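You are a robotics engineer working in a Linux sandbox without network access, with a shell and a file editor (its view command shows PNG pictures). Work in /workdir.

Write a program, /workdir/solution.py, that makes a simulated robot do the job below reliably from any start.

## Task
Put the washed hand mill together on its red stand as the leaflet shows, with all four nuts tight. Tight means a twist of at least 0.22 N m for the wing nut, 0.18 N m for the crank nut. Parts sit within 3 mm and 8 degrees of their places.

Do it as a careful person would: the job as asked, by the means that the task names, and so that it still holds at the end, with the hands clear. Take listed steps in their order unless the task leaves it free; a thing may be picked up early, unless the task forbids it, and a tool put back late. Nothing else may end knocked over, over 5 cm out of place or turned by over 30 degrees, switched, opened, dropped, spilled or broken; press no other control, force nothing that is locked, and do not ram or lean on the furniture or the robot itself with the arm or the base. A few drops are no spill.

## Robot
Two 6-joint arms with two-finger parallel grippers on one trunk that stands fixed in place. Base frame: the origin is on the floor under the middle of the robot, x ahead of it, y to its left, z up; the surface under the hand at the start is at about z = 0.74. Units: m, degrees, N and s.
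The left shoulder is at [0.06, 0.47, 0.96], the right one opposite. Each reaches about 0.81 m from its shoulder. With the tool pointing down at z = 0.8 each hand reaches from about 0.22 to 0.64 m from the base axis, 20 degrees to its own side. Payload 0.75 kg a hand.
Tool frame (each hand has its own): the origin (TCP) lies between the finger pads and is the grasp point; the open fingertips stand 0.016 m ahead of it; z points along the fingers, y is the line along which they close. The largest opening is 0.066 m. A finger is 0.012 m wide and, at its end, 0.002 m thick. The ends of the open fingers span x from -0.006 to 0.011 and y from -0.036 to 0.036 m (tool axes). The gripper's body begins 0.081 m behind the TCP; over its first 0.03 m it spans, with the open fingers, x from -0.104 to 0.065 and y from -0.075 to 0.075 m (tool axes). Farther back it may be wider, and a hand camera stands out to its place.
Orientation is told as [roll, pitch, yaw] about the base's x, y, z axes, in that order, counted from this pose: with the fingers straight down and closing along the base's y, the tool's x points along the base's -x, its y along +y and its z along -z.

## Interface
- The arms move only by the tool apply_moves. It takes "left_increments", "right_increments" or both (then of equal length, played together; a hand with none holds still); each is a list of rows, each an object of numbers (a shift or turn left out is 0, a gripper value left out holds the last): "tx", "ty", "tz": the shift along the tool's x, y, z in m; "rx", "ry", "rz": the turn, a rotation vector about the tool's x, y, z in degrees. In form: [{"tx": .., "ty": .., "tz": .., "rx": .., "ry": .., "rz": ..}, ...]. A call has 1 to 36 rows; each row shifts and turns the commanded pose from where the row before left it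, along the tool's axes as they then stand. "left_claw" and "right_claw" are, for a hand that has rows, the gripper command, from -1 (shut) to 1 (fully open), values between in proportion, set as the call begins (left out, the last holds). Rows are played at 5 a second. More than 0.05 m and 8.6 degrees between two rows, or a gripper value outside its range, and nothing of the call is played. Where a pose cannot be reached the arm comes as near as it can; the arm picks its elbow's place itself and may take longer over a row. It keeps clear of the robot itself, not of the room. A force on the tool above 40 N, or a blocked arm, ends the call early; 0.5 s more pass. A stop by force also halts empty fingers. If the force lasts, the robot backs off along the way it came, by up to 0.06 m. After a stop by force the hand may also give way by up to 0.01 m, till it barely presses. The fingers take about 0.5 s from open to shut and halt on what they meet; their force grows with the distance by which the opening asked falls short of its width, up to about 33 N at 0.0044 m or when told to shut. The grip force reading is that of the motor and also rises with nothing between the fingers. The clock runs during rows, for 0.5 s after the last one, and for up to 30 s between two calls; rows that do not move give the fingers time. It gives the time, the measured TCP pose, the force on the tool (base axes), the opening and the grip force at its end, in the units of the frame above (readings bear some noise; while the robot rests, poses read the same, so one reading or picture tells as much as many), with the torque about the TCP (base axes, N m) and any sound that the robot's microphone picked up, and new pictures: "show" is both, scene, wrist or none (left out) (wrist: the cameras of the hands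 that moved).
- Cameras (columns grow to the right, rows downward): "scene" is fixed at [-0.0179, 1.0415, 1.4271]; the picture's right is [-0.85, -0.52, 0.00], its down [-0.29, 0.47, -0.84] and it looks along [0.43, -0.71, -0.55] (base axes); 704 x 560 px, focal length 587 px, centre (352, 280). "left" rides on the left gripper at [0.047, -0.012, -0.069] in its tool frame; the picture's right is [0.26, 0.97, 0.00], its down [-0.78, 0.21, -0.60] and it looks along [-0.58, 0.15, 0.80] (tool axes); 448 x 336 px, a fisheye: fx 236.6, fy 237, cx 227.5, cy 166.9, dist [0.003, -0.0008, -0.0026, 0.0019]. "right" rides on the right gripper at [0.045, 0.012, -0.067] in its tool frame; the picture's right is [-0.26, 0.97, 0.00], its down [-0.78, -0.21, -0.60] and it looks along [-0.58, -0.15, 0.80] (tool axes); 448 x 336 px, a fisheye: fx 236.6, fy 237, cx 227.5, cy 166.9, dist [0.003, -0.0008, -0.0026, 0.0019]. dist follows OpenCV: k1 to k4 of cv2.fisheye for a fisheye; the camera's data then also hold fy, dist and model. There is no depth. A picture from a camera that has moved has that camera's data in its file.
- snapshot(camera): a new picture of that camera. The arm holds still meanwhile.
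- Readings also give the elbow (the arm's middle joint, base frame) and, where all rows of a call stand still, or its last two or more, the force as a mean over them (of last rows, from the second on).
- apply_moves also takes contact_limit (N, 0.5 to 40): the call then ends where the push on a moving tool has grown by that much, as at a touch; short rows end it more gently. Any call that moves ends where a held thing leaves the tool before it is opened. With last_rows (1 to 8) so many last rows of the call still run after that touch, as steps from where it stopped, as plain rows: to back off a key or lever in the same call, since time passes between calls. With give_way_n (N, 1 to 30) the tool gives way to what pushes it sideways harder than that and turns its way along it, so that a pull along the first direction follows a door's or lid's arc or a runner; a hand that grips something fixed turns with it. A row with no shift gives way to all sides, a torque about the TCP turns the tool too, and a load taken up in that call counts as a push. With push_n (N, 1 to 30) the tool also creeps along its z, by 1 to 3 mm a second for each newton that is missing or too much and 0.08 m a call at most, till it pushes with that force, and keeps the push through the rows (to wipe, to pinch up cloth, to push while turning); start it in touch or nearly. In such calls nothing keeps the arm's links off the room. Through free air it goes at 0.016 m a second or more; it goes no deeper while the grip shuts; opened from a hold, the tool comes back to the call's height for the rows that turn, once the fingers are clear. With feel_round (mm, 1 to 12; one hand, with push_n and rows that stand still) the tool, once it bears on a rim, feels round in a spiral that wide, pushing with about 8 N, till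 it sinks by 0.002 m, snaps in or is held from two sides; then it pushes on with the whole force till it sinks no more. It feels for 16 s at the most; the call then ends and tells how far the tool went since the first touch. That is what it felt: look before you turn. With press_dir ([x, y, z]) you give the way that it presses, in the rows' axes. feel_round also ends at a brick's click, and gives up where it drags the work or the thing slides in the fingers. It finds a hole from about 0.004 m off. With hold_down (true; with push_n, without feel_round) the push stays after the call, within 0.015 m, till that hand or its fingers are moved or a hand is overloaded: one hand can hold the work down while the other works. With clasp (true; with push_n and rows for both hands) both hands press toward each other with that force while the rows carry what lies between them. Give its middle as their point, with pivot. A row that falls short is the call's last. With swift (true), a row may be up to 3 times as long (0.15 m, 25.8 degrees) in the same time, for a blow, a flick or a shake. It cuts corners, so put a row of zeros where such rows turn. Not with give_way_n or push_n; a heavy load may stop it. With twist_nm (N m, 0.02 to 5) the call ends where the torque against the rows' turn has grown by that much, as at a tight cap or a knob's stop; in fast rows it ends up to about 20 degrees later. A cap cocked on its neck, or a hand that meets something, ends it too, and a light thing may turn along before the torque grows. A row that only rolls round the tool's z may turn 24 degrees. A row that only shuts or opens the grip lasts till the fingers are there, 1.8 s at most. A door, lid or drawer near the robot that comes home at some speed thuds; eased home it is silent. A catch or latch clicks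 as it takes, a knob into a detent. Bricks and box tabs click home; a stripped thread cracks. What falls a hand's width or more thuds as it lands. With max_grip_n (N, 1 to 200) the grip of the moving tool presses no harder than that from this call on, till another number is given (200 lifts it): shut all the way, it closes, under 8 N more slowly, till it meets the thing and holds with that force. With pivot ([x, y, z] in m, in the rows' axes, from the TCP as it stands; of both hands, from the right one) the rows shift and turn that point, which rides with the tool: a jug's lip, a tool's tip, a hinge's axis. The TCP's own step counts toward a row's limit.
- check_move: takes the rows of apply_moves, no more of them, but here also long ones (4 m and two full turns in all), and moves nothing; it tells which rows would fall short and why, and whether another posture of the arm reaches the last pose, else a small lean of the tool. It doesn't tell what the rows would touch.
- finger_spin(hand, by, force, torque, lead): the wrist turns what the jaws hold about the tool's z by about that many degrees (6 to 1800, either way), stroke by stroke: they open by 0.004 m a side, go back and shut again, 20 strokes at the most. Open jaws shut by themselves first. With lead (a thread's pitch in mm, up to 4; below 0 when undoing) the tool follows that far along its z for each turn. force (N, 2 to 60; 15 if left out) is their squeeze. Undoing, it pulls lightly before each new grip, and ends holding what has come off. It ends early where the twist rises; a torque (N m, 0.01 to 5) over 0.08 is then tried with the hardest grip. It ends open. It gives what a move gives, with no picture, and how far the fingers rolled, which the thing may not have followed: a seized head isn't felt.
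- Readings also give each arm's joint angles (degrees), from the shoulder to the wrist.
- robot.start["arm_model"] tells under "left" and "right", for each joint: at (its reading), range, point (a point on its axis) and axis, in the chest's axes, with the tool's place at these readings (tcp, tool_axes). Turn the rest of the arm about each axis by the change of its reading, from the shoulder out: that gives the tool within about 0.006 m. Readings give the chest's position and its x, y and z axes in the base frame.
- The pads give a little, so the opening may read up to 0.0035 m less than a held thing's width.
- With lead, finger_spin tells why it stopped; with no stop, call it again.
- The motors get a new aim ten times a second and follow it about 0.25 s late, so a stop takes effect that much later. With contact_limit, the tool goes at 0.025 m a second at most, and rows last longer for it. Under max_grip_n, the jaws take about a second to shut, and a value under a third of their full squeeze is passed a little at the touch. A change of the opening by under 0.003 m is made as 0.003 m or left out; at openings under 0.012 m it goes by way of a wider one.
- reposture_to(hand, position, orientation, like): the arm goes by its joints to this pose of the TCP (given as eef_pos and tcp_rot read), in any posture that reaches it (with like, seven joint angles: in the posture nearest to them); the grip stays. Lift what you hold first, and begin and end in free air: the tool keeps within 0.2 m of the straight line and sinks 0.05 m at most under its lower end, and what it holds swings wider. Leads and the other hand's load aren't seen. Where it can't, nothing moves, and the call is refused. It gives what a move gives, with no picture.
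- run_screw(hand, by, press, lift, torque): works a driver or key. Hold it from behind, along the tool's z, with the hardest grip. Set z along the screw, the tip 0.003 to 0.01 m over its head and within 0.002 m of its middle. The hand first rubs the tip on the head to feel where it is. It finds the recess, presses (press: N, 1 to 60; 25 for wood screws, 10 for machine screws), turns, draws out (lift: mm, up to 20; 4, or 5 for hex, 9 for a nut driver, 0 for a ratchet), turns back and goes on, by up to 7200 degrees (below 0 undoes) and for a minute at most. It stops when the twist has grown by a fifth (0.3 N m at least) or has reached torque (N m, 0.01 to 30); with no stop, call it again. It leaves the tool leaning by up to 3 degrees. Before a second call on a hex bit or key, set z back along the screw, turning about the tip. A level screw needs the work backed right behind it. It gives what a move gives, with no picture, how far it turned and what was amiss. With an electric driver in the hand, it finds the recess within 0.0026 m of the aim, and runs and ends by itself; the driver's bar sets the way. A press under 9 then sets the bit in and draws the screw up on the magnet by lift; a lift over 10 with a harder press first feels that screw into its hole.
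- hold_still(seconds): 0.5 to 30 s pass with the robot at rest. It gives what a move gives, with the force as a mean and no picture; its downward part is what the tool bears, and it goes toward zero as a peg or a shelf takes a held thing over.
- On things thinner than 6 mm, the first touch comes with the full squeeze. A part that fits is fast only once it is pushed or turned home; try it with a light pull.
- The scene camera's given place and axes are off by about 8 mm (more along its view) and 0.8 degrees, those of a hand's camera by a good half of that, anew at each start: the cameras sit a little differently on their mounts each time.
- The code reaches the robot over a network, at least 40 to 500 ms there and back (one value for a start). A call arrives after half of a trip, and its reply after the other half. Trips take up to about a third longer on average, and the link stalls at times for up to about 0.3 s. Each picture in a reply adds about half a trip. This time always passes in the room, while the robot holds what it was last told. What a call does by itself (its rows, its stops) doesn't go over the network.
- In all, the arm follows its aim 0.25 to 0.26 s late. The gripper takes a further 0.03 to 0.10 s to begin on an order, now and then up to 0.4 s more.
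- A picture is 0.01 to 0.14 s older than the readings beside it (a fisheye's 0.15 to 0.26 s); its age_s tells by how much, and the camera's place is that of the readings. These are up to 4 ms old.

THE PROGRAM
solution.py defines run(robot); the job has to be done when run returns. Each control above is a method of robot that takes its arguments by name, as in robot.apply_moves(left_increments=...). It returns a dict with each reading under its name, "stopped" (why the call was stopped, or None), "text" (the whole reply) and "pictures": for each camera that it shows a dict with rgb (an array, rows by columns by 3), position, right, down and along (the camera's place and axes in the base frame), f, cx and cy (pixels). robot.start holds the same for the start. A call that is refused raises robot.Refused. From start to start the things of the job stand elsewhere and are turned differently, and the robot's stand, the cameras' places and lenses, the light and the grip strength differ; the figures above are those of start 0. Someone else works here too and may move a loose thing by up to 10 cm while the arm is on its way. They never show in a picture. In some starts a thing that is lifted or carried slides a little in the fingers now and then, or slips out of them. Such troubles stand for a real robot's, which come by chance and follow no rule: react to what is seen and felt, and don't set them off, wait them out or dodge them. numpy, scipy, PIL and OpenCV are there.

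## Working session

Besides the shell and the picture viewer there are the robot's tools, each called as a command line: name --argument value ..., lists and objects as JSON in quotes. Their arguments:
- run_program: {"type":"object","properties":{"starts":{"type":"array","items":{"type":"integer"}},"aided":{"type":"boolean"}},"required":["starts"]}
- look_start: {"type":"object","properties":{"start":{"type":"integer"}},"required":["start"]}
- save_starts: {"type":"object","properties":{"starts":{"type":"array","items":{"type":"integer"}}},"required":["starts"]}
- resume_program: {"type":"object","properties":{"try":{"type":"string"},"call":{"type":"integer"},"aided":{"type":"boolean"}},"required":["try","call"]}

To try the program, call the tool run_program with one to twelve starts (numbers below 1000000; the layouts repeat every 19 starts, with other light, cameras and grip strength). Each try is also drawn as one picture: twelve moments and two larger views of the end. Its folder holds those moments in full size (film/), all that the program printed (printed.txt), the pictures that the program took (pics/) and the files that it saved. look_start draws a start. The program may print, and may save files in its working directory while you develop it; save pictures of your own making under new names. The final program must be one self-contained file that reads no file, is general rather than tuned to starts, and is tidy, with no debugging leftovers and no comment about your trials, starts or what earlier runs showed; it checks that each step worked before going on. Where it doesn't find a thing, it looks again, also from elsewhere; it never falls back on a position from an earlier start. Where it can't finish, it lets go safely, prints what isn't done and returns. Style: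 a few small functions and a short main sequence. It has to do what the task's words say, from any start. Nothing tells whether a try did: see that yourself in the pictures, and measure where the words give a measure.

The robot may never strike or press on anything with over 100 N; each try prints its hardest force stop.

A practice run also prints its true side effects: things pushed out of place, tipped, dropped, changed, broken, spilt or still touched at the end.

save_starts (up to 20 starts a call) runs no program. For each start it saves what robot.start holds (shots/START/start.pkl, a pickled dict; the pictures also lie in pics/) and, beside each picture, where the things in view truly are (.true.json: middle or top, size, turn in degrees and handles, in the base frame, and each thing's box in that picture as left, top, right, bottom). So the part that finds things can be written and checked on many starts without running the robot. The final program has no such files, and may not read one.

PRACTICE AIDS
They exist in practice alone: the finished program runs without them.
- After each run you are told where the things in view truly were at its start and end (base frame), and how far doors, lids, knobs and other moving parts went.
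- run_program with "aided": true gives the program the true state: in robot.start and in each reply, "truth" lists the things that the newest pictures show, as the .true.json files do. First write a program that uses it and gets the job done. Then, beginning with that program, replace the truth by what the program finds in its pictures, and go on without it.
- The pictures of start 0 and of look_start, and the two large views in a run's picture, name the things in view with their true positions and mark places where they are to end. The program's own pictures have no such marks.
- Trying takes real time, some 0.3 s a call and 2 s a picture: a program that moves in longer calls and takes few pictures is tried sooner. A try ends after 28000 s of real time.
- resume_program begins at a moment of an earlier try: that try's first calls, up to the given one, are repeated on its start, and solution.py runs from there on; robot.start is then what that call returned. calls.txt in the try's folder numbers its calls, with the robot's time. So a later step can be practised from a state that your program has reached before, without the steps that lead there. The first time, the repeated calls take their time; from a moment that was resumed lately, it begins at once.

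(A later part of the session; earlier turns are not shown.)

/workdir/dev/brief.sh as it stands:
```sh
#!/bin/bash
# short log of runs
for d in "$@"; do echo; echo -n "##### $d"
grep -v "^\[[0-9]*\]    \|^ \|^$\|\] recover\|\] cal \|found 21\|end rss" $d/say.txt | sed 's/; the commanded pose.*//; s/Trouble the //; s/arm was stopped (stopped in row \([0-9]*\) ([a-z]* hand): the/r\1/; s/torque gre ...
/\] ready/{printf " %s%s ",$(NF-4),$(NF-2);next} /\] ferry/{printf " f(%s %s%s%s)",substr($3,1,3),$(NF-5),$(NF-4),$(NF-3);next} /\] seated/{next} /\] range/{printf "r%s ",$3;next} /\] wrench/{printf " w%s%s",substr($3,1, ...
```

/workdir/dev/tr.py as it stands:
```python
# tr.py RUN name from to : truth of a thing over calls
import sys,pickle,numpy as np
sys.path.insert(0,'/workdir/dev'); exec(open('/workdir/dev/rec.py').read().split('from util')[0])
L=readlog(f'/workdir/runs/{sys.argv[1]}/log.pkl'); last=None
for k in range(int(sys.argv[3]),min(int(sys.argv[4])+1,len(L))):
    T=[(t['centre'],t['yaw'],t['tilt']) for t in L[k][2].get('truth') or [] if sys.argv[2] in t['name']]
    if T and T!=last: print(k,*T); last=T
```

```bash
cd /workdir && ls runs/022_start129 | head -30; wc -l runs/022_start*/say.txt; sed -n 1,140p runs/022_start129/say.txt | cut -c1-200
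```

```text
calls.txt
ck_128.pkl
ck_39.pkl
film
film.png
log.pkl
log.pkl01
log.pkl02
pics
printed.txt
say.txt
shots_0042.jpg
shots_0118.jpg
shots_0168.jpg
shots_0224.jpg
solution.py
src
   453 runs/022_start117/say.txt
    82 runs/022_start118/say.txt
   242 runs/022_start120/say.txt
   112 runs/022_start123/say.txt
   954 runs/022_start125/say.txt
   412 runs/022_start126/say.txt
  1094 runs/022_start127/say.txt
  1062 runs/022_start128/say.txt
   254 runs/022_start129/say.txt
   107 runs/022_start130/say.txt
   938 runs/022_start131/say.txt
   641 runs/022_start132/say.txt
  6351 total
[39] cal 0.84
[39] found 21 of 21
[39]    thing stand (502,209,21 l0)
[39]    thing crank nut (303,-43,10 l0)
[39]    thing buffer (398,-35,4 l0)
[39]    thing spacer (358,253,13 l0)
[39]    thing round plate (370,508,4 l0)
[39]    thing spacer (708,181,13 l0)
[39]    thing guard (512,667,20 l0)
[39]    thing spacer (482,-124,13 l0)
[39]    thing buffer (525,-103,4 l0)
[39]    thing bush (354,-25,18 l0)
[39]    thing hopper (704,647,39 l0)
[39]    thing wing nut (357,-106,10 l89)
[39]    thing buffer (492,-317,4 l0)
[39]    thing block (592,-2,14 l0)
[39]    thing shaft (592,25,79 l0)
[39]    thing wing nut (485,405,10 l90)
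[39]    thing crank (704,-101,21 l0)
[39]    thing eared plate (620,442,5 l0)
[39]    thing sweeper (447,52,13 l0)
[39]    thing wing nut (673,276,9 l92)
[39]    thing auger (352,-166,20 l0)
[39] == install bush 
[42]    fit measure bush 2 sup 0.74 [0.0 0.0 -0.0 -0.0 -0.0 0.1]
[42] ready bush (354,-25,17 l0) L0.4 g0 t8/8 slide 4
[45]    fit take bush 1 sup 0.70 [0.8 0.5 0.1 -0.0 -0.0 0.1]
[46]    glide settle [3.8 1.6 -5.6] miss [0.7 0.5 -0.1] 0.4deg F [0.9 -0.9 1.9]
[47]    glide take [-0.7 -0.5 -10.8] miss [-0.3 0.8 -1.4] 0.2deg F [0.4 -1.0 0.5]
[48]    shut 33.1 of 34.0 True
[49]    load bush sup 0.73 [-0.0 0.8 -0.6 -0.1 -0.3 -0.7] gap 33.1 true-est [-1.9 0.4 0.4] tilt 0 z 14
[50]    glide withdraw [0.0 0.0 30.0] miss [-1.2 1.1 -3.9] 0.4deg F [0.5 0.2 -3.2]
[51]    glide withdraw [1.2 -1.1 3.9] miss [-0.0 0.4 -1.2] 0.2deg F [-0.6 0.2 -2.3]
[52]    load bush sup 0.75 [0.2 0.0 -0.3 -0.1 -0.8 -0.1] gap 33.1 true-est [-1.6 0.8 0.2] tilt 0 z 43
[53] !! call Trouble the left arm was stopped (stopped in row 3 (left hand): the held thing left the tool; the commanded pose is now the measured one)
[53] PRINT Starting over, as the left arm was stopped (stopped in row 3 (left hand): the held thing left the tool; the commanded pose is now the measured one).
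[53] recover [None, 'bush']
[54]    shut 0.0 of 34.0 False
[56]    glide withdraw [0.0 0.0 18.0] miss [-0.8 0.3 -4.3] 0.4deg F [0.9 0.1 -1.4]
[57]    glide withdraw [0.8 -0.3 4.3] miss [-0.7 0.8 -2.7] 0.4deg F [0.3 -0.2 -2.1]
[60]    fit measure bush 2 sup 0.13 [-0.1 0.5 0.2 -0.0 -0.0 0.1]
[60] search bush [0.4 -0.0 0.8]
[64] found bush (327,-25,16 l74)
[66]    fit measure bush 2 sup 0.65 [-0.0 -0.0 -0.0 -1.9 0.0 0.4]
[66] ready bush (327,-25,15 l74) L3.7 g0 t23/56 slide 4
[69]    fit take bush 1 sup 0.65 [1.3 1.2 0.0 -0.0 0.0 0.2]
[70]    glide settle [5.0 2.0 -5.2] miss [0.6 1.7 -1.1] 0.3deg F [-1.1 2.4 0.8]
[71]    glide settle [-0.6 -1.7 1.1] miss [0.3 0.3 -0.3] 0.2deg F [-0.9 1.5 -0.5]
[72]    glide take [-0.3 -0.3 -22.8] miss [0.2 0.2 0.7] 0.1deg F [-0.2 -0.2 0.2]
[73]    glide settle [-0.2 -0.2 -2.2] miss [0.1 1.1 -1.2] 0.3deg F [-1.6 2.1 0.0]
[74]    glide settle [-0.1 -1.1 1.2] miss [0.6 0.2 -0.2] 0.2deg F [1.4 -2.4 -1.7]
[75]    shut 32.0 of 34.0 True
[76]    load bush sup 0.68 [-0.6 0.7 -0.2 -0.1 0.3 1.0] gap 32.0 true-est [-1.9 0.8 -1.5] tilt 74 z 15
[77]    glide withdraw [0.0 0.0 30.0] miss [0.3 0.8 -2.0] 0.5deg F [-1.1 -0.9 -2.9]
[78]    load bush sup 0.69 [0.5 -0.0 -0.5 -0.0 0.6 0.2] gap 32.0 true-est [-1.6 1.4 -2.1] tilt 74 z 43
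[79] !! call Trouble the left arm was stopped (stopped in row 4 (left hand): the held thing left the tool; the commanded pose is now the measured one)
[79] PRINT Starting over, as the left arm was stopped (stopped in row 4 (left hand): the held thing left the tool; the commanded pose is now the measured one).
[79] recover [None, 'bush']
[80]    shut 0.0 of 34.0 False
[82]    glide withdraw [0.0 0.0 33.0] miss [-0.4 1.1 -3.7] 0.5deg F [-0.1 -0.4 -2.1]
[83]    glide withdraw [0.4 -1.1 3.7] miss [-0.3 0.9 -2.4] 0.5deg F [0.0 0.1 -2.4]
[86]    fit measure bush 2 sup 0.15 [0.1 -0.6 0.0 -0.2 0.1 -1.1]
[86] search bush [0.3 -0.0 0.8]
[90] found bush (369,-35,16 l75)
[92]    fit measure bush 2 sup 0.68 [0.0 -0.0 0.0 0.8 -0.5 0.2]
[92] ferry bush (369,-35,15 l75) R2.6 g0 t27/36 -> (320,110,18 l0)
[94]    fit take bush 1 sup 0.74 [0.0 -0.1 -0.0 0.0 0.0 -0.1]
[95]    glide settle [-2.0 1.3 -6.8] miss [-0.0 -0.3 -0.3] 0.1deg F [-3.3 -2.1 0.8]
[96]    glide take [0.0 0.3 -24.5] miss [1.1 0.7 -0.5] 0.1deg F [0.9 0.3 0.2]
[97]    shut 33.3 of 34.0 True
[98]    load bush sup 0.70 [0.1 0.3 0.2 0.0 -0.0 -1.3] gap 33.3 true-est [-1.4 3.2 -1.4] tilt 74 z 15
[99]    glide withdraw [0.0 0.0 30.0] miss [-0.9 -0.8 -1.4] 0.5deg F [1.1 0.9 -2.4]
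[100]    load bush sup 0.70 [-0.0 0.0 0.0 -0.1 -0.0 0.1] gap 33.3 true-est [-1.6 3.1 -2.0] tilt 74 z 43
[102]    load bush sup 0.75 [-0.1 0.1 0.0 0.2 -0.3 -0.2] gap 33.3 true-est [-1.6 -1.5 -0.2] tilt 12 z 38
[103]    glide set_down [2.7 0.3 -17.5] miss [-0.4 -0.5 -0.3] 0.2deg F [-1.4 -2.0 0.8]
[104]    glide set_down [0.4 0.5 -5.2] miss [0.4 0.6 1.1] 0.3deg F [-1.7 -3.5 0.9]
[106]    glide withdraw [0.0 0.0 30.0] miss [1.0 -0.2 1.0] 0.3deg F [2.2 3.1 -1.5]
[109]    fit measure bush 2 sup 0.74 [-0.0 0.0 0.0 0.0 -0.0 0.1]
[109] ready bush (321,109,19 l0) L0.3 g0 t0/0 slide 4
[111]    fit take bush 1 sup 0.74 [0.6 0.4 -0.0 -0.0 -0.0 -0.1]
[112]    glide settle [0.7 1.3 -4.7] miss [-0.2 -1.2 1.1] 0.2deg F [1.1 -0.4 1.8]
[113]    glide take [0.2 1.2 -13.1] miss [0.2 -1.0 0.2] 0.2deg F [0.5 0.1 0.6]
[114]    glide settle [-0.2 1.0 -1.7] miss [0.2 -0.8 0.9] 0.3deg F [0.5 -0.7 1.8]
[115]    shut 33.0 of 34.0 True
[116]    load bush sup 0.72 [-0.1 0.7 0.1 0.1 -0.1 0.4] gap 33.0 true-est [-2.9 0.3 -0.6] tilt 0 z 14
[117]    glide withdraw [0.0 0.0 30.0] miss [-1.3 0.8 -1.4] 0.4deg F [-1.5 -0.8 -3.4]
[118]    load bush sup 0.76 [-0.0 0.1 0.1 0.1 -0.6 0.0] gap 33.0 true-est [-3.0 0.4 -0.1] tilt 0 z 43
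[120]    glide lower [-1.9 -0.5 -7.7] miss [-0.3 0.6 0.3] 0.1deg F [-0.3 -0.5 -0.2]
[120] peck
[121]    load bush sup 0.68 [-0.0 -0.0 0.1 0.1 -0.3 -0.0] gap 33.0 true-est [-3.7 1.1 -0.5] tilt 0 z 68
[121]    fit see_mill stand 1 sup 0.61 [0.0 0.3 0.1 -0.0 0.0 0.1]
[122]    glide lower [0.3 -0.3 -2.6] miss [-1.3 -0.4 -0.4] 0.4deg F [-3.7 2.4 -1.7]
[123]    glide lower [1.3 0.5 -6.6] miss [1.0 -0.2 1.0] 0.2deg F [-0.7 -1.0 0.9]
[124]    glide put_on [-1.0 0.2 -10.5] miss [0.7 0.1 1.5] 0.4deg F [1.5 -0.7 0.2]
[126]    glide withdraw [0.0 0.0 30.0] miss [0.9 -0.2 1.0] 0.1deg F [-0.5 0.2 -2.5]
[128]    fit see_mill stand 2 sup 0.65 [-0.1 -0.5 0.6 0.0 0.0 0.0]
[128] seated 0.9 bush [0.5 0.9] sup 0.73 true-est [-3.5 1.6 -1.3] tilt 0 z 46
[128] == install shaft 
[130]    fit measure shaft 2 sup 0.55 [-0.5 0.1 1.4 -0.1 0.0 -0.5]
[130]    fit measure shaft 2 sup 0.55 [-0.0 0.1 0.3 -0.1 -0.1 0.5]
[130] ready shaft (591,25,81 l0) L2.7 g0 t40/40 slide 0
[132]    fit take shaft 1 sup 0.45 [0.2 0.1 -0.1 -0.1 0.0 -0.2]
[133]    glide settle [-2.1 -2.9 -4.4] miss [-1.8 0.5 -4.2] 0.6deg F [-3.6 2.7 0.5]
[134]    glide settle [1.8 -0.5 4.2] miss [0.4 -0.6 3.0] 0.1deg F [-0.7 1.2 -1.4]
[135]    glide take [-0.4 0.6 -50.8] miss [-0.3 -0.7 0.8] 0.3deg F [0.0 -0.1 1.4]
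[136]    glide settle [0.3 0.7 -2.3] miss [-0.6 -0.5 0.4] 0.3deg F [0.2 -1.6 0.3]
[137]    shut 14.0 of 16.0 True
[138]    load shaft sup 0.50 [2.0 0.6 -0.2 0.2 0.9 0.7] gap 14.0 true-est [0.7 -0.1 0.2] tilt 0 z 86
[139]    glide withdraw [0.0 0.0 33.0] miss [-1.7 1.3 -10.5] 1.3deg F [-0.3 -0.4 -4.2]
[140]    glide withdraw [1.7 -1.3 10.5] miss [0.4 1.1 -3.0] 0.4deg F [4.0 -2.9 -3.3]
[141]    load shaft sup 0.56 [0.1 -0.0 0.2 0.8 0.8 -0.2] gap 14.0 true-est [4.1 -0.7 -0.3] tilt 2 z 115
[143]    glide lower [-1.8 -1.5 -10.4] miss [-0.8 -0.4 -0.2] 0.5deg F [-1.1 1.2 -2.2]
[143] peck
[144]    load shaft sup 0.60 [-0.1 0.1 -0.1 0.3 0.0 0.1] gap 14.0 true-est [-3.2 -2.7 0.5] tilt 4 z 147
[144]    fit see_mill bush 1 sup 0.74 [-0.0 -0.1 -0.0 0.0 0.0 0.0]
[144]    fit look_down bush 1 sup 0.00 [0.0 0.0 0.0 -0.0 0.0 -0.0]
[145]    glide lower [0.8 0.3 -2.4] miss [0.9 -0.5 1.5] 0.4deg F [-0.4 -0.4 -0.7]
[146]    glide lower [-0.9 0.5 -8.5] miss [1.2 -0.9 4.1] 0.6deg F [0.7 0.8 1.2]
[147]    glide lower [-1.1 0.9 5.4] miss [-1.1 -0.6 -2.1] 0.3deg F [-0.2 -0.3 -4.5]
[147] peck
[148]    load shaft sup 0.59 [-0.2 -0.1 -0.1 -0.2 0.1 0.1] gap 14.0 true-est [-3.2 -2.4 0.2] tilt 4 z 145
[148]    fit see_mill bush 1 sup 0.74 [0.1 0.0 0.0 0.0 0.0 0.0]
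[148]    fit look_down bush 1 sup 0.00 [-0.0 -0.0 0.0 0.0 -0.0 -0.0]
[149]    glide lower [1.3 0.7 -0.6] miss [-1.3 -0.8 1.1] 0.5deg F [-3.1 1.1 -2.6]
[150]    glide lower [1.2 0.8 -8.1] miss [1.5 0.0 4.4] 0.6deg F [-0.8 0.7 2.1]
[151]    glide lower [-1.5 -0.0 5.1] miss [-0.7 0.3 -2.4] 0.5deg F [0.9 0.0 -3.8]
[151] peck
[152]    load shaft sup 0.59 [-0.0 0.0 -0.1 -0.1 -0.3 0.0] gap 14.0 true-est [-2.4 -2.2 -0.3] tilt 3 z 144
[152]    fit see_mill bush 1 sup 0.74 [-0.1 0.0 -0.0 0.0 0.0 0.0]
[152]    fit look_down bush 1 sup 0.00 [0.0 0.0 0.0 -0.0 0.0 -0.0]
[153]    glide lower [0.6 -0.4 -0.2] miss [0.4 0.3 0.4] 0.3deg F [-3.8 1.3 -1.8]
[154]    glide lower [-0.4 -0.3 -7.4] miss [2.1 -0.8 4.4] 0.9deg F [0.3 -0.1 3.3]
[155]    glide lower [-2.1 0.8 5.1] miss [0.3 -0.2 0.9] 0.1deg F [2.6 0.4 -3.2]
[155] peck
[156]    load shaft sup 0.61 [0.1 0.0 -0.1 -0.1 0.6 -0.0] gap 14.0 true-est [-2.7 -2.7 0.0] tilt 3 z 148
[156]    fit see_mill bush 1 sup 0.75 [-0.1 -0.0 -0.0 0.0 0.0 0.0]
[156]    fit look_down bush 1 sup 0.00 [0.0 0.0 0.0 0.0 -0.0 -0.0]
[157]    glide lower [0.2 0.1 -3.6] miss [-0.2 0.2 -0.6] 0.1deg F [-1.7 -0.7 -2.0]
[158]    glide lower [0.2 -0.1 -6.4] miss [1.6 -0.5 4.8] 0.5deg F [0.3 -0.7 0.3]
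[159]    glide lower [-2.1 0.5 4.7] miss [-1.1 -0.4 -1.0] 0.3deg F [0.3 0.0 -4.1]
```

View /workdir/runs/022_start129/shots_0118.jpg

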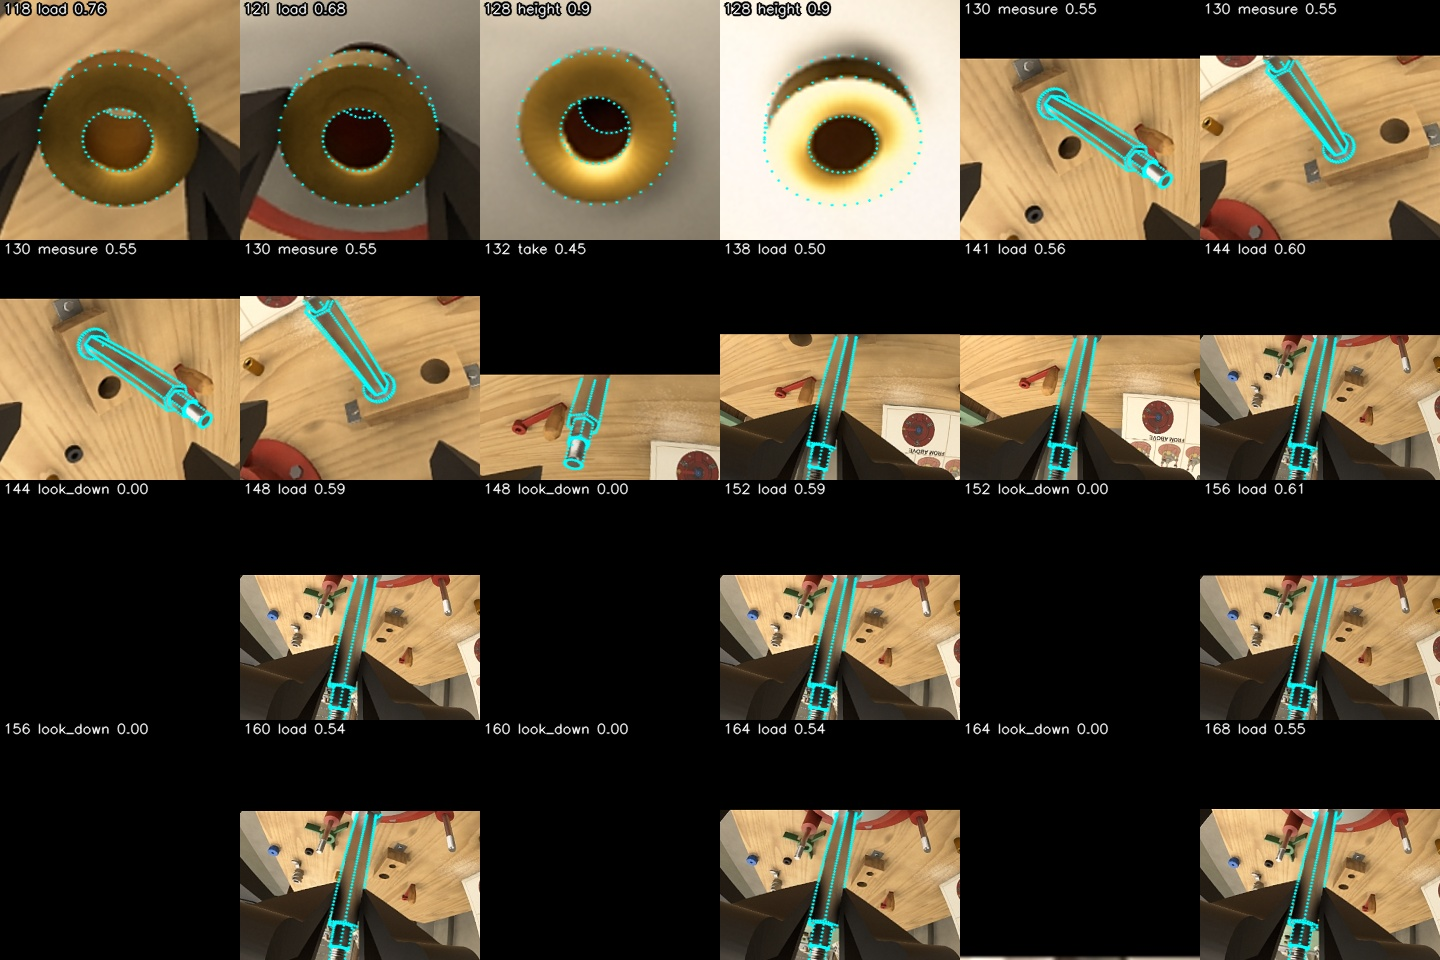

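```bash
cd /workdir && bash dev/brief.sh runs/022_start* | cut -c1-1500
```

```text
##### runs/022_start117 |[39]bus f(bus R3.2g0t18/44) L0.3t0/0 p |[80]sha L0.1t8/8 p |[102]swe L2.6t24/24 pp |[127]rou L1.4t24/24 pp |[152]aug L0.0t0/0 ppppppppppppppppppp
    [246] HEIGHT 5.8 auger [2.6 5.8] sup 0.42 true-est [6.2 3.5 -4.2] tilt 0 z 114  L0.0t2/0 ppppppppppppppppppp
    [334] !! enter auger does not go into its place 
    [344] search auger [0.4 0.4 0.9] 
    [424] !! search Missing the auger is nowhere to be seen 
    [424] PRINT Stopped, as the auger is nowhere to be seen. Not in place: auger, guard, spacer, spacer, spacer, e 
##### runs/022_start118 f(cra L3.7g0t40/40) |[59]bus f(bus R2.8g0t36/29) L0.3t0/0 
    [95] !! call left r8 held thing left the tool 
    [100] search bush [0.4 0.1 0.9] 
    [180] !! search Missing the bush is nowhere to be seen 
    [180] PRINT Stopped, as the bush is nowhere to be seen. Not in place: bush, shaft, sweeper, round plate, auger 
##### runs/022_start120 f(spa L5.3g1t42/42) f(win L7.1g2t18/16) |[76]bus L1.2t24/24 
    [82] !! take bush is not where it was 
    [87] search bush [0.4 -0.1 0.8] 
    [91] found bush (333,-37,17 l0)  L0.4t8/8 p |[114]sha L2.7t40/40 pppppppppppppppppp
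    [200] !! enter shaft does not go into its place 
    [210] search shaft [0.6 0.0 0.8] 
    [290] !! search Missing the shaft is nowhere to be seen 
    [290] PRINT Stopped, as the shaft is nowhere to be seen. Not in place: shaft, sweeper, round plate, auger, gua 
##### runs/022_start123 |[39]bus R0.4t8/8 p |[60]sha R0.3t8/8 pppppp
    [98] !! call right r8 force on the tool passed its limit at 42 N (the readings are from after the stop) 
    [104] search shaft [0.5 -0.0 0.9] 
    [183] !! search Missing the shaft is nowhere to be seen 
    [183] PRINT Stopped, as the shaft is nowhere to be seen. Not in place: shaft, sweeper, round plate, auger, gua 
##### runs/022_start125 |[39]bus f(bus R1.8g0t24/24) L0.3t0/0 p |[79]sha L0.8t16/16 p |[104]swe L2.5t24/24 pp |[129]rou L1.4t24/24 pp |[155]aug L0.1t8/8 pp |[182]gua L1.8t16/16  |[199]spa L0.3t0/0 p |[220]spa L0.4t0/0 p |[241]spa L2.9t40/40 p |[261]ear L1.0t24/24 p |[285]buf L0.8t16/16 p |[308]buf L0.3t0/0 p |[329]buf L0.7t16/16 pp |[356]win f(win L6.0g1t2/2) f(win L4.6g1t37/44) L0.5t8/8 r335 p
    [414] HEIGHT 7.2 wing nut [0.4 7.2] sup 0.52 true-est [0.1 2.2 0.6] tilt 0 z 120  wl0 n109.6 n108.0 n108.9 n108.2 n106.4 n106.2 n104.4 n105.9 n104.5 n104.8 n103.6 TW t0.36 t0.50 |[472]win f(win L8.2g2t22/24) f(win L4.2g1t44/36) L0.6t0/0 r330 p
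    [529] HEIGHT 7.1 wing nut [0.5 7.1] sup 0.55 true-est [123.8 -68.4 -6.7] tilt 0 z 113  wl0 n108.4 n107.9 n108.5 n107.0 n106.3 n106.3 n106.2 n105.3 n103.7 n103.5 n103.3 TW t0.41 |[585]win f(win L6.3g1t13/14) f(win L4.7g1t29/52) L0.6t0/0 r335 p
    [641] HEIGHT 7.3 wing nut [0.1 7.3] sup 0.58 true-est [123.1 74.1 -6.7] tilt 0 z 113  wl0 n109.0 n108.4 n108.6 n107.8 n106.5 n106.6 n105.6 n104.0 n103.4 n102.8 n103.4 TW t0.26 t0.51 |[707]hop L0.8t21/22 p |[730]cra f(cra R0.0g0t0/0) L0.0t0/0 pp |[775]cra f(cra R0.0g0t0/0) L0.0t0/0 r335 ppp
    [825] HEIGHT 5.9 crank nut [1.5 5.9] sup 0.72   wl0 n193.5 n192.4 n191.1 n190.0 n189.2 n188.1 n187.4 t0.07 t0.15 t0.15 t0.14 t0.16 t0.15 t0.16 t0.23 t0.18 n186.6 t0.30 t0.37 |[900] wl0 n186.8 n186.9
    [926] crank heading -87.7 
    [926] PRINT The mill is put together and its four nuts are tight. 
##### runs/022_start126
    [39] found 19 of 21  |[39]bus L0.4t8/8 
    [52] !! call left r8 held thing left the tool 
    [57] search bush [0.6 0.3 0.8] 
    [61] found bush (647,293,15 l74)  f(bus L5.1g0t18/49)
    [80] search bush [0.5 0.6 0.8] 
    [84] found bush (465,621,17 l0)  L0.3t0/0 p |[106]sha L0.6t16/16 p |[130]swe f(swe R3.6g0t0/0) L2.6t24/24 pp |[173]rou L1.4t24/24 pp |[198]aug L0.1t8/8 pp |[228]gua L1.9t16/16  |[245]spa L0.8t16/16 p |[268]spa L0.4t8/8 p |[290]spa L0.3t0/0 p |[312]ear L1.0t24/24 p |[335]buf L0.3t0/0 p |[355]buf
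    [355] search buffer None 
    [393] found buffer (228,545,11 l119) 
    [395] search buffer [0.2 0.5 0.8] 
    [437] found buffer (537,908,9 l127) 
    [439] !! locate buffer cannot be made out 
    [443] search buffer [0.5 0.9 0.7] 
    [485] found buffer (229,544,12 l119) 
    [487] !! locate buffer cannot be made out 
    [491] search buffer [0.2 0.5 0.8] 
    [533] found buffer (227,382,9 l118) 
    [535] !! locate buffer cannot be made out 
    [539] search buffer [0.2 0.4 0.7] 
    [581] found buffer (228,545,11 l119) 
    [583] !! locate buffer cannot be made out 
    [587] search buffer [0.2 0.5 0.8] 
    [629] found buffer (229,548,12 l119) 
    [631] !! locate buffer cannot be made out 
    [635] search buffer [0.2 0.5 0.8] 
    [677] found buffer (226,633,12 l116) 
    [679] !! locate buffer cannot be made out 
    [683] search buffer [0.2 0.6 0.8] 
    [725] found buffer (228,548,11 l119) 
    [727] !! locate buffer cannot be made out 
    [731] search buffer [0.2 0.5 0.8] 
    [773] found buffer (229,547,12 l119) 
    [775] !! locate buffer cannot be made out 
    [779] search buffer [0.2 0.5 0.8] 
    [821] found buffer (225,634,9 l116) 
    [823] !! locate buffer cannot be made out 
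    [825] !! install buffer could not be put in its place 
    [825] PRINT Stopped, as the buffer could not be put in its place. Not in place: buffer, buffer, wing nut, wing 
##### runs/022_start127
    [41] search crank nut [0.6 0.1 0.7] 
    [45] found crank nut (595,208,11 l0)  f(cra L0.2g0t8/8) |[63]bus f(bus R0.6g0t0/0) L0.3t0/0 p |[106]sha L2.2t32/32 p |[129]swe L2.7t24/24 pp |[161]rou L1.3t24/24 pp |[186]aug f(aug R1.9g0t32/32) L0.1t8/8 pp |[236]gua L2.1t16/16  |[254]spa f(spa R0.5g0t0/0) L0.6t0/0 pp |[298]spa L0.4t8/8 p |[323]spa L0.3t8/8 p |[348]ear L1.0t24/24 ppppp |[390]buf f(buf R0.4g0t0/0) L0.4t8/8 pp |[435]buf f(buf R0.4g0t0/0) L0.4t8/8 p |[475]buf R1.5t24/24 p |[499]win f(win L6.2g1t3/2) f(win L5.0g1t28/52) L0.5t0/0 r335 pp
    [564] HEIGHT 12.8 wing nut [1.5 12.8] sup 0.52 true-est [-191.5 -61.7 -115.8] tilt 90 z 9  L0.6t1/0 
    [574] !! call left r11 held thing left the tool 
    [579] HEIGHT 8.4 wing nut [0.9 8.4] sup 0.55 true-est [-191.4 -61.3 -111.5] tilt 90 z 9  wl0 n108.4 n107.8 n107.5 n106.8 n106.8 n105.6 n104.7 n104.2 n103.8 n102.9 n103.0 TW t0.25 t0.57 |[637]win f(win L6.7g2t15/16) f(win L4.1g1t35/44) L0.5t0/0 r335 p
    [691] HEIGHT 6.1 wing nut [0.5 6.1] sup 0.56 true-est [8.7 -3.5 1.3] tilt 0 z 120  wl0 n107.6 n107.1 n106.6 n105.9 n105.5 n104.9 n104.5 n104.0 n103.1 n101.2 n101.9 TW t0.44 |[750]win f(win L4.4g1t37/44) L0.5t0/0 r335 p
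    [797] HEIGHT 7.9 wing nut [0.4 7.9] sup 0.56 true-est [6.9 138.7 -7.0] tilt 0 z 113  wl0 n107.9 n107.6 n106.9 n106.5 n105.6 n105.6 n104.9 n104.2 n103.7 n103.3 n103.0 TW t0.38 t0.48 |[860]hop L0.8t22/22 p |[884]cra L2.8t24/24 pp
    [913] HEIGHT 4.3 crank [1.2 4.3] sup 0.53 true-est [6.3 -7.8 3.6] tilt 10 z 198  L0.1t0/8 pp |[942]cra L0.1t8/8 r330 p
    [965] HEIGHT 6.0 crank nut [0.8 6.0] sup 0.66   wl0 n192.9 n192.8 n191.6 n190.2 n189.0 n187.6 n187.4 t0.10 t0.06 t0.06 t0.06 t0.02 t0.03 t0.04 n187.2 t0.09 t0.06 t0.04 t0.05 t0.03 t0.02 t-0.02 n186.7 t0.07 t0.15 t0.18 t0.24 t0.29 t0.34 |[1053] wl0 n186.6 n186.5
    [1077] crank heading -90.3 
    [1077] PRINT The mill is put together and its four nuts are tight. 
##### runs/022_start128 |[39]bus f(bus R1.6g0t24/24) L0.4t0/0 p |[84]sha L2.3t32/32 
    [99] !! call left r6 arm was blocked  L2.3t32/32 ppp |[146]swe L3.9t24/24 pp |[172]rou L1.4t24/24 pp |[197]aug L0.2t8/8 pp |[229]gua L2.0t16/16  |[246]spa L2.1t32/32 p |[274]spa f(spa R5.4g1t44/44) L0.1t8/8 p |[315]spa L0.4t0/0 p |[337]ear L1.0t24/24 p |[365]buf L1.0t16/16 ppp |[398]buf L0.3t0/0 p |[419]buf
    [422] search buffer [0.6 -0.2 0.7] 
    [426] found buffer (580,-145,5 l0)  R1.6t24/24 p |[449]win f(win R4.0g1t41/36) L0.6t0/0 r335 p
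    [492] HEIGHT 8.1 wing nut [0.4 8.1] sup 0.54 true-est [-255.4 -43.1 -111.4] tilt 90 z 9  wl0 n108.7 n108.6 n108.1 n106.9 n106.7 n106.6 n106.0 n105.0 n104.3 n103.6 n103.2 TW t0.44 |[561]win f(win L6.1g1t11/56)
    [573] !! call left r36 held thing left the tool 
    [578] search wing nut [0.5 0.5 0.8] 
    [582] found wing nut (459,420,10 l121)  f(win L6.0g1t1/2) f(win L6.0g1t1/2) f(win L6.0g1t0/2) f(win L6.0g1t2/2) f(win L6.0g1t1/2)
    [667] !! make_ready wing nut cannot be taken as it lies  f(win L6.0g1t2/2) f(win L6.0g1t1/2) f(win L6.0g1t2/2) f(win L6.0g1t1/2) f(win L6.0g1t2/2)
    [756] !! make_ready wing nut cannot be taken as it lies  f(win L6.0g1t0/2) f(win L6.0g1t2/2) f(win L6.0g1t1/2) f(win L6.0g1t2/2) f(win L6.0g1t1/2)
    [844] !! make_ready wing nut cannot be taken as it lies  f(win L6.0g1t2/2) f(win L6.0g1t1/2) f(win L6.0g1t2/2) f(win L6.0g1t1/2) f(win L6.0g1t2/2)
    [931] !! make_ready wing nut cannot be taken as it lies  f(win L6.0g1t1/2)
    [945] !! call left r6 held thing left the tool 
    [950] search wing nut [0.4 0.4 0.8] 
    [954] found wing nut (403,368,10 l121)  f(win L6.0g1t3/2) f(win L6.0g1t2/2) f(win L6.0g1t1/2)
    [1001] !! call left r9 held thing left the tool 
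    [1006] search wing nut [0.4 0.5 0.8] 
    [1010] found wing nut (422,429,9 l120)  f(win L6.0g1t2/2) f(win L6.0g1t1/2) f(win L6.0g1t2/2) f(win L6.0g1t0/2)
    [1077] !! call left r1 force on the tool passed its limit at 40 N (the readings are from after the stop)  f(win L6.0g1t1/2) f(win L6.0g1t2/2) f(win L6.0g1t1/2) f(win L6.0g1t1/2) f(win L6.0g1t1/2)
    [1169] !! call left r1 force on the tool passed its limit at 40 N (the readings are from after the stop) 
    [1177] !! install wing nut could not be put in its place 
    [1177] PRINT Stopped, as the wing nut could not be put in its place. Not in place: wing nut, wing nut, hopper, 
##### runs/022_start129 |[39]bus L0.4t8/8 
    [53] !! call left r3 held thing left the tool 
    [60] search bush [0.4 -0.0 0.8] 
    [64] found bush (327,-25,16 l74)  L3.7t23/56 
    [79] !! call left r4 held thing left the tool 
    [86] search bush [0.3 -0.0 0.8] 
    [90] found bush (369,-35,16 l75)  f(bus R2.6g0t27/36) L0.3t0/0 p |[128]sha L2.7t40/40 pppppppppppppppppp
    [214] !! enter shaft does not go into its place 
    [224] search shaft [0.6 0.0 0.8] 
    [304] !! search Missing the shaft is nowhere to be seen 
    [304] PRINT Stopped, as the shaft is nowhere to be seen. Not in place: shaft, sweeper, round plate, auger, gua 
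##### runs/022_start130 |[39]bus f(bus R0.8g0t0/0) L0.3t0/0 p
    [79] HEIGHT 8.9 bush [0.6 8.9] sup 0.74 true-est [2.0 0.8 -0.8] tilt 1 z 54  L0.3t1/0 p |[101]sha L2.4t32/32 
    [116] !! call left r5 arm was blocked 
    [120] !! glide left arm cannot reach that far 
    [120] PRINT Stopped, as the left arm cannot reach that far. Not in place: shaft, sweeper, round plate, auger,  
    [124] !! set_down Blocked the left arm cannot reach that far 
##### runs/022_start131 f(win L8.0g2t25/24) |[55]bus L0.4t8/8 pp |[82]sha L2.2t32/32 p |[106]swe L2.6t24/24 pp |[131]rou L1.4t24/24 pp |[156]aug L2.1t24/24 pp |[180]gua L2.0t16/16  |[197]spa L0.6t8/8 p |[219]spa
    [221] search spacer [0.4 0.1 0.8] 
    [225] found spacer (361,238,13 l0)  L0.4t0/0 p |[248]spa L0.2t8/8 p |[269]ear L1.0t24/24 p |[293]buf L1.3t24/24 p |[316]buf f(buf R0.3g0t0/0) L0.3t0/0 p |[356]buf L0.4t8/8 pppp |[396]win f(win L5.5g1t19/48) L0.6t8/8 r90 p
    [433] HEIGHT 7.7 wing nut [0.6 7.7] sup 0.53 true-est [-92.0 171.0 -111.7] tilt 90 z 9  wl1 n108.6 n108.4 n108.0 n106.9 n106.7 n105.6 n107.1 n104.5 n104.0 n103.1 n104.2 n103.6 TW t0.31 t0.34 t0.39
    [496] !! call left r1 held thing left the tool  n101.4 TW t0.59
    [504] !! call left r1 held thing left the tool  n103.4 TW t0.89 |[519]win f(win L8.7g2t33/32) f(win L5.8g1t16/56) L0.6t0/0 r335 p
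    [582] HEIGHT 6.7 wing nut [0.5 6.7] sup 0.50 true-est [30.8 100.7 -110.5] tilt 90 z 9  wl0 n109.1 n109.2 n107.4 n106.8 n106.6 n107.1 n105.8 n104.4 n104.4 n104.2 n103.3 TW t0.19 t0.59 |[644]win f(win L4.0g1t42/36) L0.5t8/8 r335 p
    [690] HEIGHT 7.3 wing nut [0.4 7.3] sup 0.56 true-est [4.6 -5.2 -0.3] tilt 0 z 120  wl0 n108.2 n107.7 n107.1 n107.2 n106.0 n107.3 n104.8 n104.2 n105.5 n104.0 n103.1 TW t0.42 |[752]hop L0.8t21/22 p |[773]cra f(cra R2.7g0t24/24) L1.0t24/24 pp |[820]cra L0.0t0/0 r330 p
    [844] HEIGHT 6.9 crank nut [1.9 6.9] sup 0.70   wl0 n194.7 n194.0 n192.6 n191.1 n190.2 n188.7 n187.7 t0.26 t0.23 t0.29 t0.30 t0.38 |[912] wl0 n187.3 n187.8
    [934] crank heading -90.0 
    [934] PRINT The mill is put together and its four nuts are tight. 
##### runs/022_start132 |[39]bus L0.4t8/8 p |[60]sha L0.8t16/16 p |[82]swe L2.6t24/24 pp |[107]rou L1.3t24/24 pp |[132]aug f(aug R0.0g0t0/0) L0.0t0/0 ppppppppppppppppppp
    [238] !! enter auger does not go into its place 
    [248] search auger [0.3 0.0 0.8] 
    [252] found auger (290,23,20 l0)  L0.0t0/0 pppppppppppppppppppppppppppppp
    [385] !! enter auger does not go into its place  L0.0t0/0 ppppppppppppp
    [454] !! glide left arm cannot reach that far 
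    [456] !! set_down Blocked the left arm cannot reach that far 
    [456] PRINT Stopped, as the left arm cannot reach that far. Not in place: auger, guard, spacer, spacer, spacer 
    [458] !! set_down Blocked the left arm cannot reach that far 
```

```bash
cd /workdir && grep -n "install auger" -A32 runs/022_start117/say.txt | cut -d- -f2- | cut -c1-150 | head -50; ls runs/022_start117/shots*; python3 dev/tr.py 022_start117 auger 150 175; python3 dev/tr.py 022_start117 shaft 150 175
```

```text
143:[152] == install auger 
[154]    fit measure auger 2 sup 0.55 [1.0 0.2 0.3 -0.0 -0.0 2.9]
[154]    fit measure auger 2 sup 0.56 [-0.0 0.0 0.0 -0.0 -0.0 -0.0]
[154] ready auger (599,375,20 l0) L0.0 g0 t0/0 slide 0
[156]    fit take auger 1 sup 0.43 [0.1 0.1 -0.0 0.0 -0.0 -0.4]
[157]    glide settle [-0.4 1.3 -6.5] miss [-0.4 -1.6 0.4] 0.2deg F [1.0 -0.2 1.3]
[158]    glide settle [0.4 1.6 -0.4] miss [-0.8 -0.2 -1.7] 0.3deg F [3.4 -0.7 0.2]
[159]    glide take [0.8 0.2 -18.8] miss [-0.9 -0.5 0.3] 0.2deg F [-0.9 0.3 0.7]
[160]    glide settle [0.9 0.5 -1.8] miss [-0.4 0.2 -0.2] 0.4deg F [-3.9 1.0 -0.1]
[161]    shut 34.6 of 34.0 True
[162]    load auger sup 0.40 [0.1 0.4 -0.1 0.8 -0.3 -0.4] gap 34.6 true-est [1.1 0.3 0.2] tilt 0 z 20
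[163]    glide withdraw [0.0 0.0 30.0] miss [-0.8 0.6 -1.2] 0.4deg F [1.9 -0.5 -2.6]
[164]    load auger sup 0.43 [0.2 -0.1 -0.1 1.1 1.4 -0.4] gap 34.6 true-est [1.7 0.9 0.3] tilt 0 z 49
[166]    glide lower [0.4 0.1 -7.2] miss [-0.1 -0.3 0.5] 0.4deg F [-0.3 -1.1 0.2]
[166] peck
[167]    load auger sup 0.45 [-0.2 0.1 -0.1 -0.9 -2.7 -0.1] gap 34.6 true-est [0.9 0.9 0.3] tilt 3 z 222
[167]    fit see_mill round plate 1 sup 0.64 [0.2 0.0 -0.0 -0.0 0.0 0.0]
[167]    fit look_down shaft 1 sup 0.41 [-0.3 -0.1 0.0 -0.0 0.0 -0.9]
[168]    glide lower [-0.4 0.7 -3.2] miss [-0.1 0.1 -0.3] 0.1deg F [-2.5 1.4 -1.6]
[169]    glide lower [0.1 -0.1 -6.7] miss [0.6 0.4 0.2] 0.1deg F [0.3 -1.2 0.7]
[170]    glide lower [-0.6 -0.4 -14.7] miss [-0.3 0.5 -0.1] 0.2deg F [0.3 1.1 0.0]
[170] peck
[171]    load auger sup 0.40 [0.0 -0.1 -0.1 -0.0 -0.4 0.4] gap 34.6 true-est [0.7 0.8 -0.4] tilt 2 z 197
[171]    fit see_mill round plate 1 sup 0.64 [-0.0 -0.0 -0.0 -0.0 0.0 0.0]
[171]    fit look_down shaft 1 sup 0.40 [-0.3 -1.2 -0.0 0.0 -0.0 -0.8]
[172]    glide lower [-0.9 -0.1 -2.5] miss [-0.0 0.4 -0.1] 0.3deg F [-0.2 0.3 0.4]
[173]    glide lower [0.0 -0.4 -6.9] miss [1.7 -0.8 4.3] 0.5deg F [-0.3 0.2 12.1]
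[174]    glide lower [-1.7 0.8 5.2] miss [0.5 -0.1 0.7] 0.3deg F [1.3 -0.1 -1.4]
[174] peck
[175]    load auger sup 0.40 [0.1 -0.0 -0.1 -0.2 0.1 0.1] gap 34.6 true-est [0.8 0.7 0.3] tilt 2 z 199
[175]    fit see_mill round plate 1 sup 0.63 [-0.0 0.0 -0.0 -0.0 0.0 0.0]
[175]    fit look_down shaft 1 sup 0.34 [-0.2 -0.9 -0.0 0.0 -0.0 -0.9]
[176]    glide lower [-1.6 0.2 -3.9] miss [1.0 0.2 2.0] 0.2deg F [3.1 -1.2 -0.1]
runs/022_start117/shots_0042.jpg
runs/022_start117/shots_0102.jpg
runs/022_start117/shots_0152.jpg
runs/022_start117/shots_0199.jpg
runs/022_start117/shots_0248.jpg
runs/022_start117/shots_0292.jpg
runs/022_start117/shots_0344.jpg
150 ([0.6, 0.375, 0.76], 155.0, 0)
161 ([0.601, 0.376, 0.76], 155.0, 0)
163 ([0.6, 0.377, 0.789], 155.0, 0)
165 ([0.448, 0.359, 0.969], 148.0, 3)
166 ([0.449, 0.359, 0.962], 148.0, 3)
168 ([0.448, 0.36, 0.959], 148.0, 2)
169 ([0.449, 0.36, 0.952], 148.0, 2)
170 ([0.448, 0.36, 0.937], 148.0, 2)
172 ([0.447, 0.36, 0.934], 147.0, 2)
173 ([0.449, 0.359, 0.932], 147.0, 2)
174 ([0.448, 0.36, 0.938], 147.0, 2)
175 ([0.448, 0.36, 0.939], 147.0, 2)
150 ([0.449, 0.36, 0.855], -90.0, 0)
173 ([0.451, 0.359, 0.856], -91.0, 1)
174 ([0.45, 0.36, 0.855], -91.0, 0)
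```

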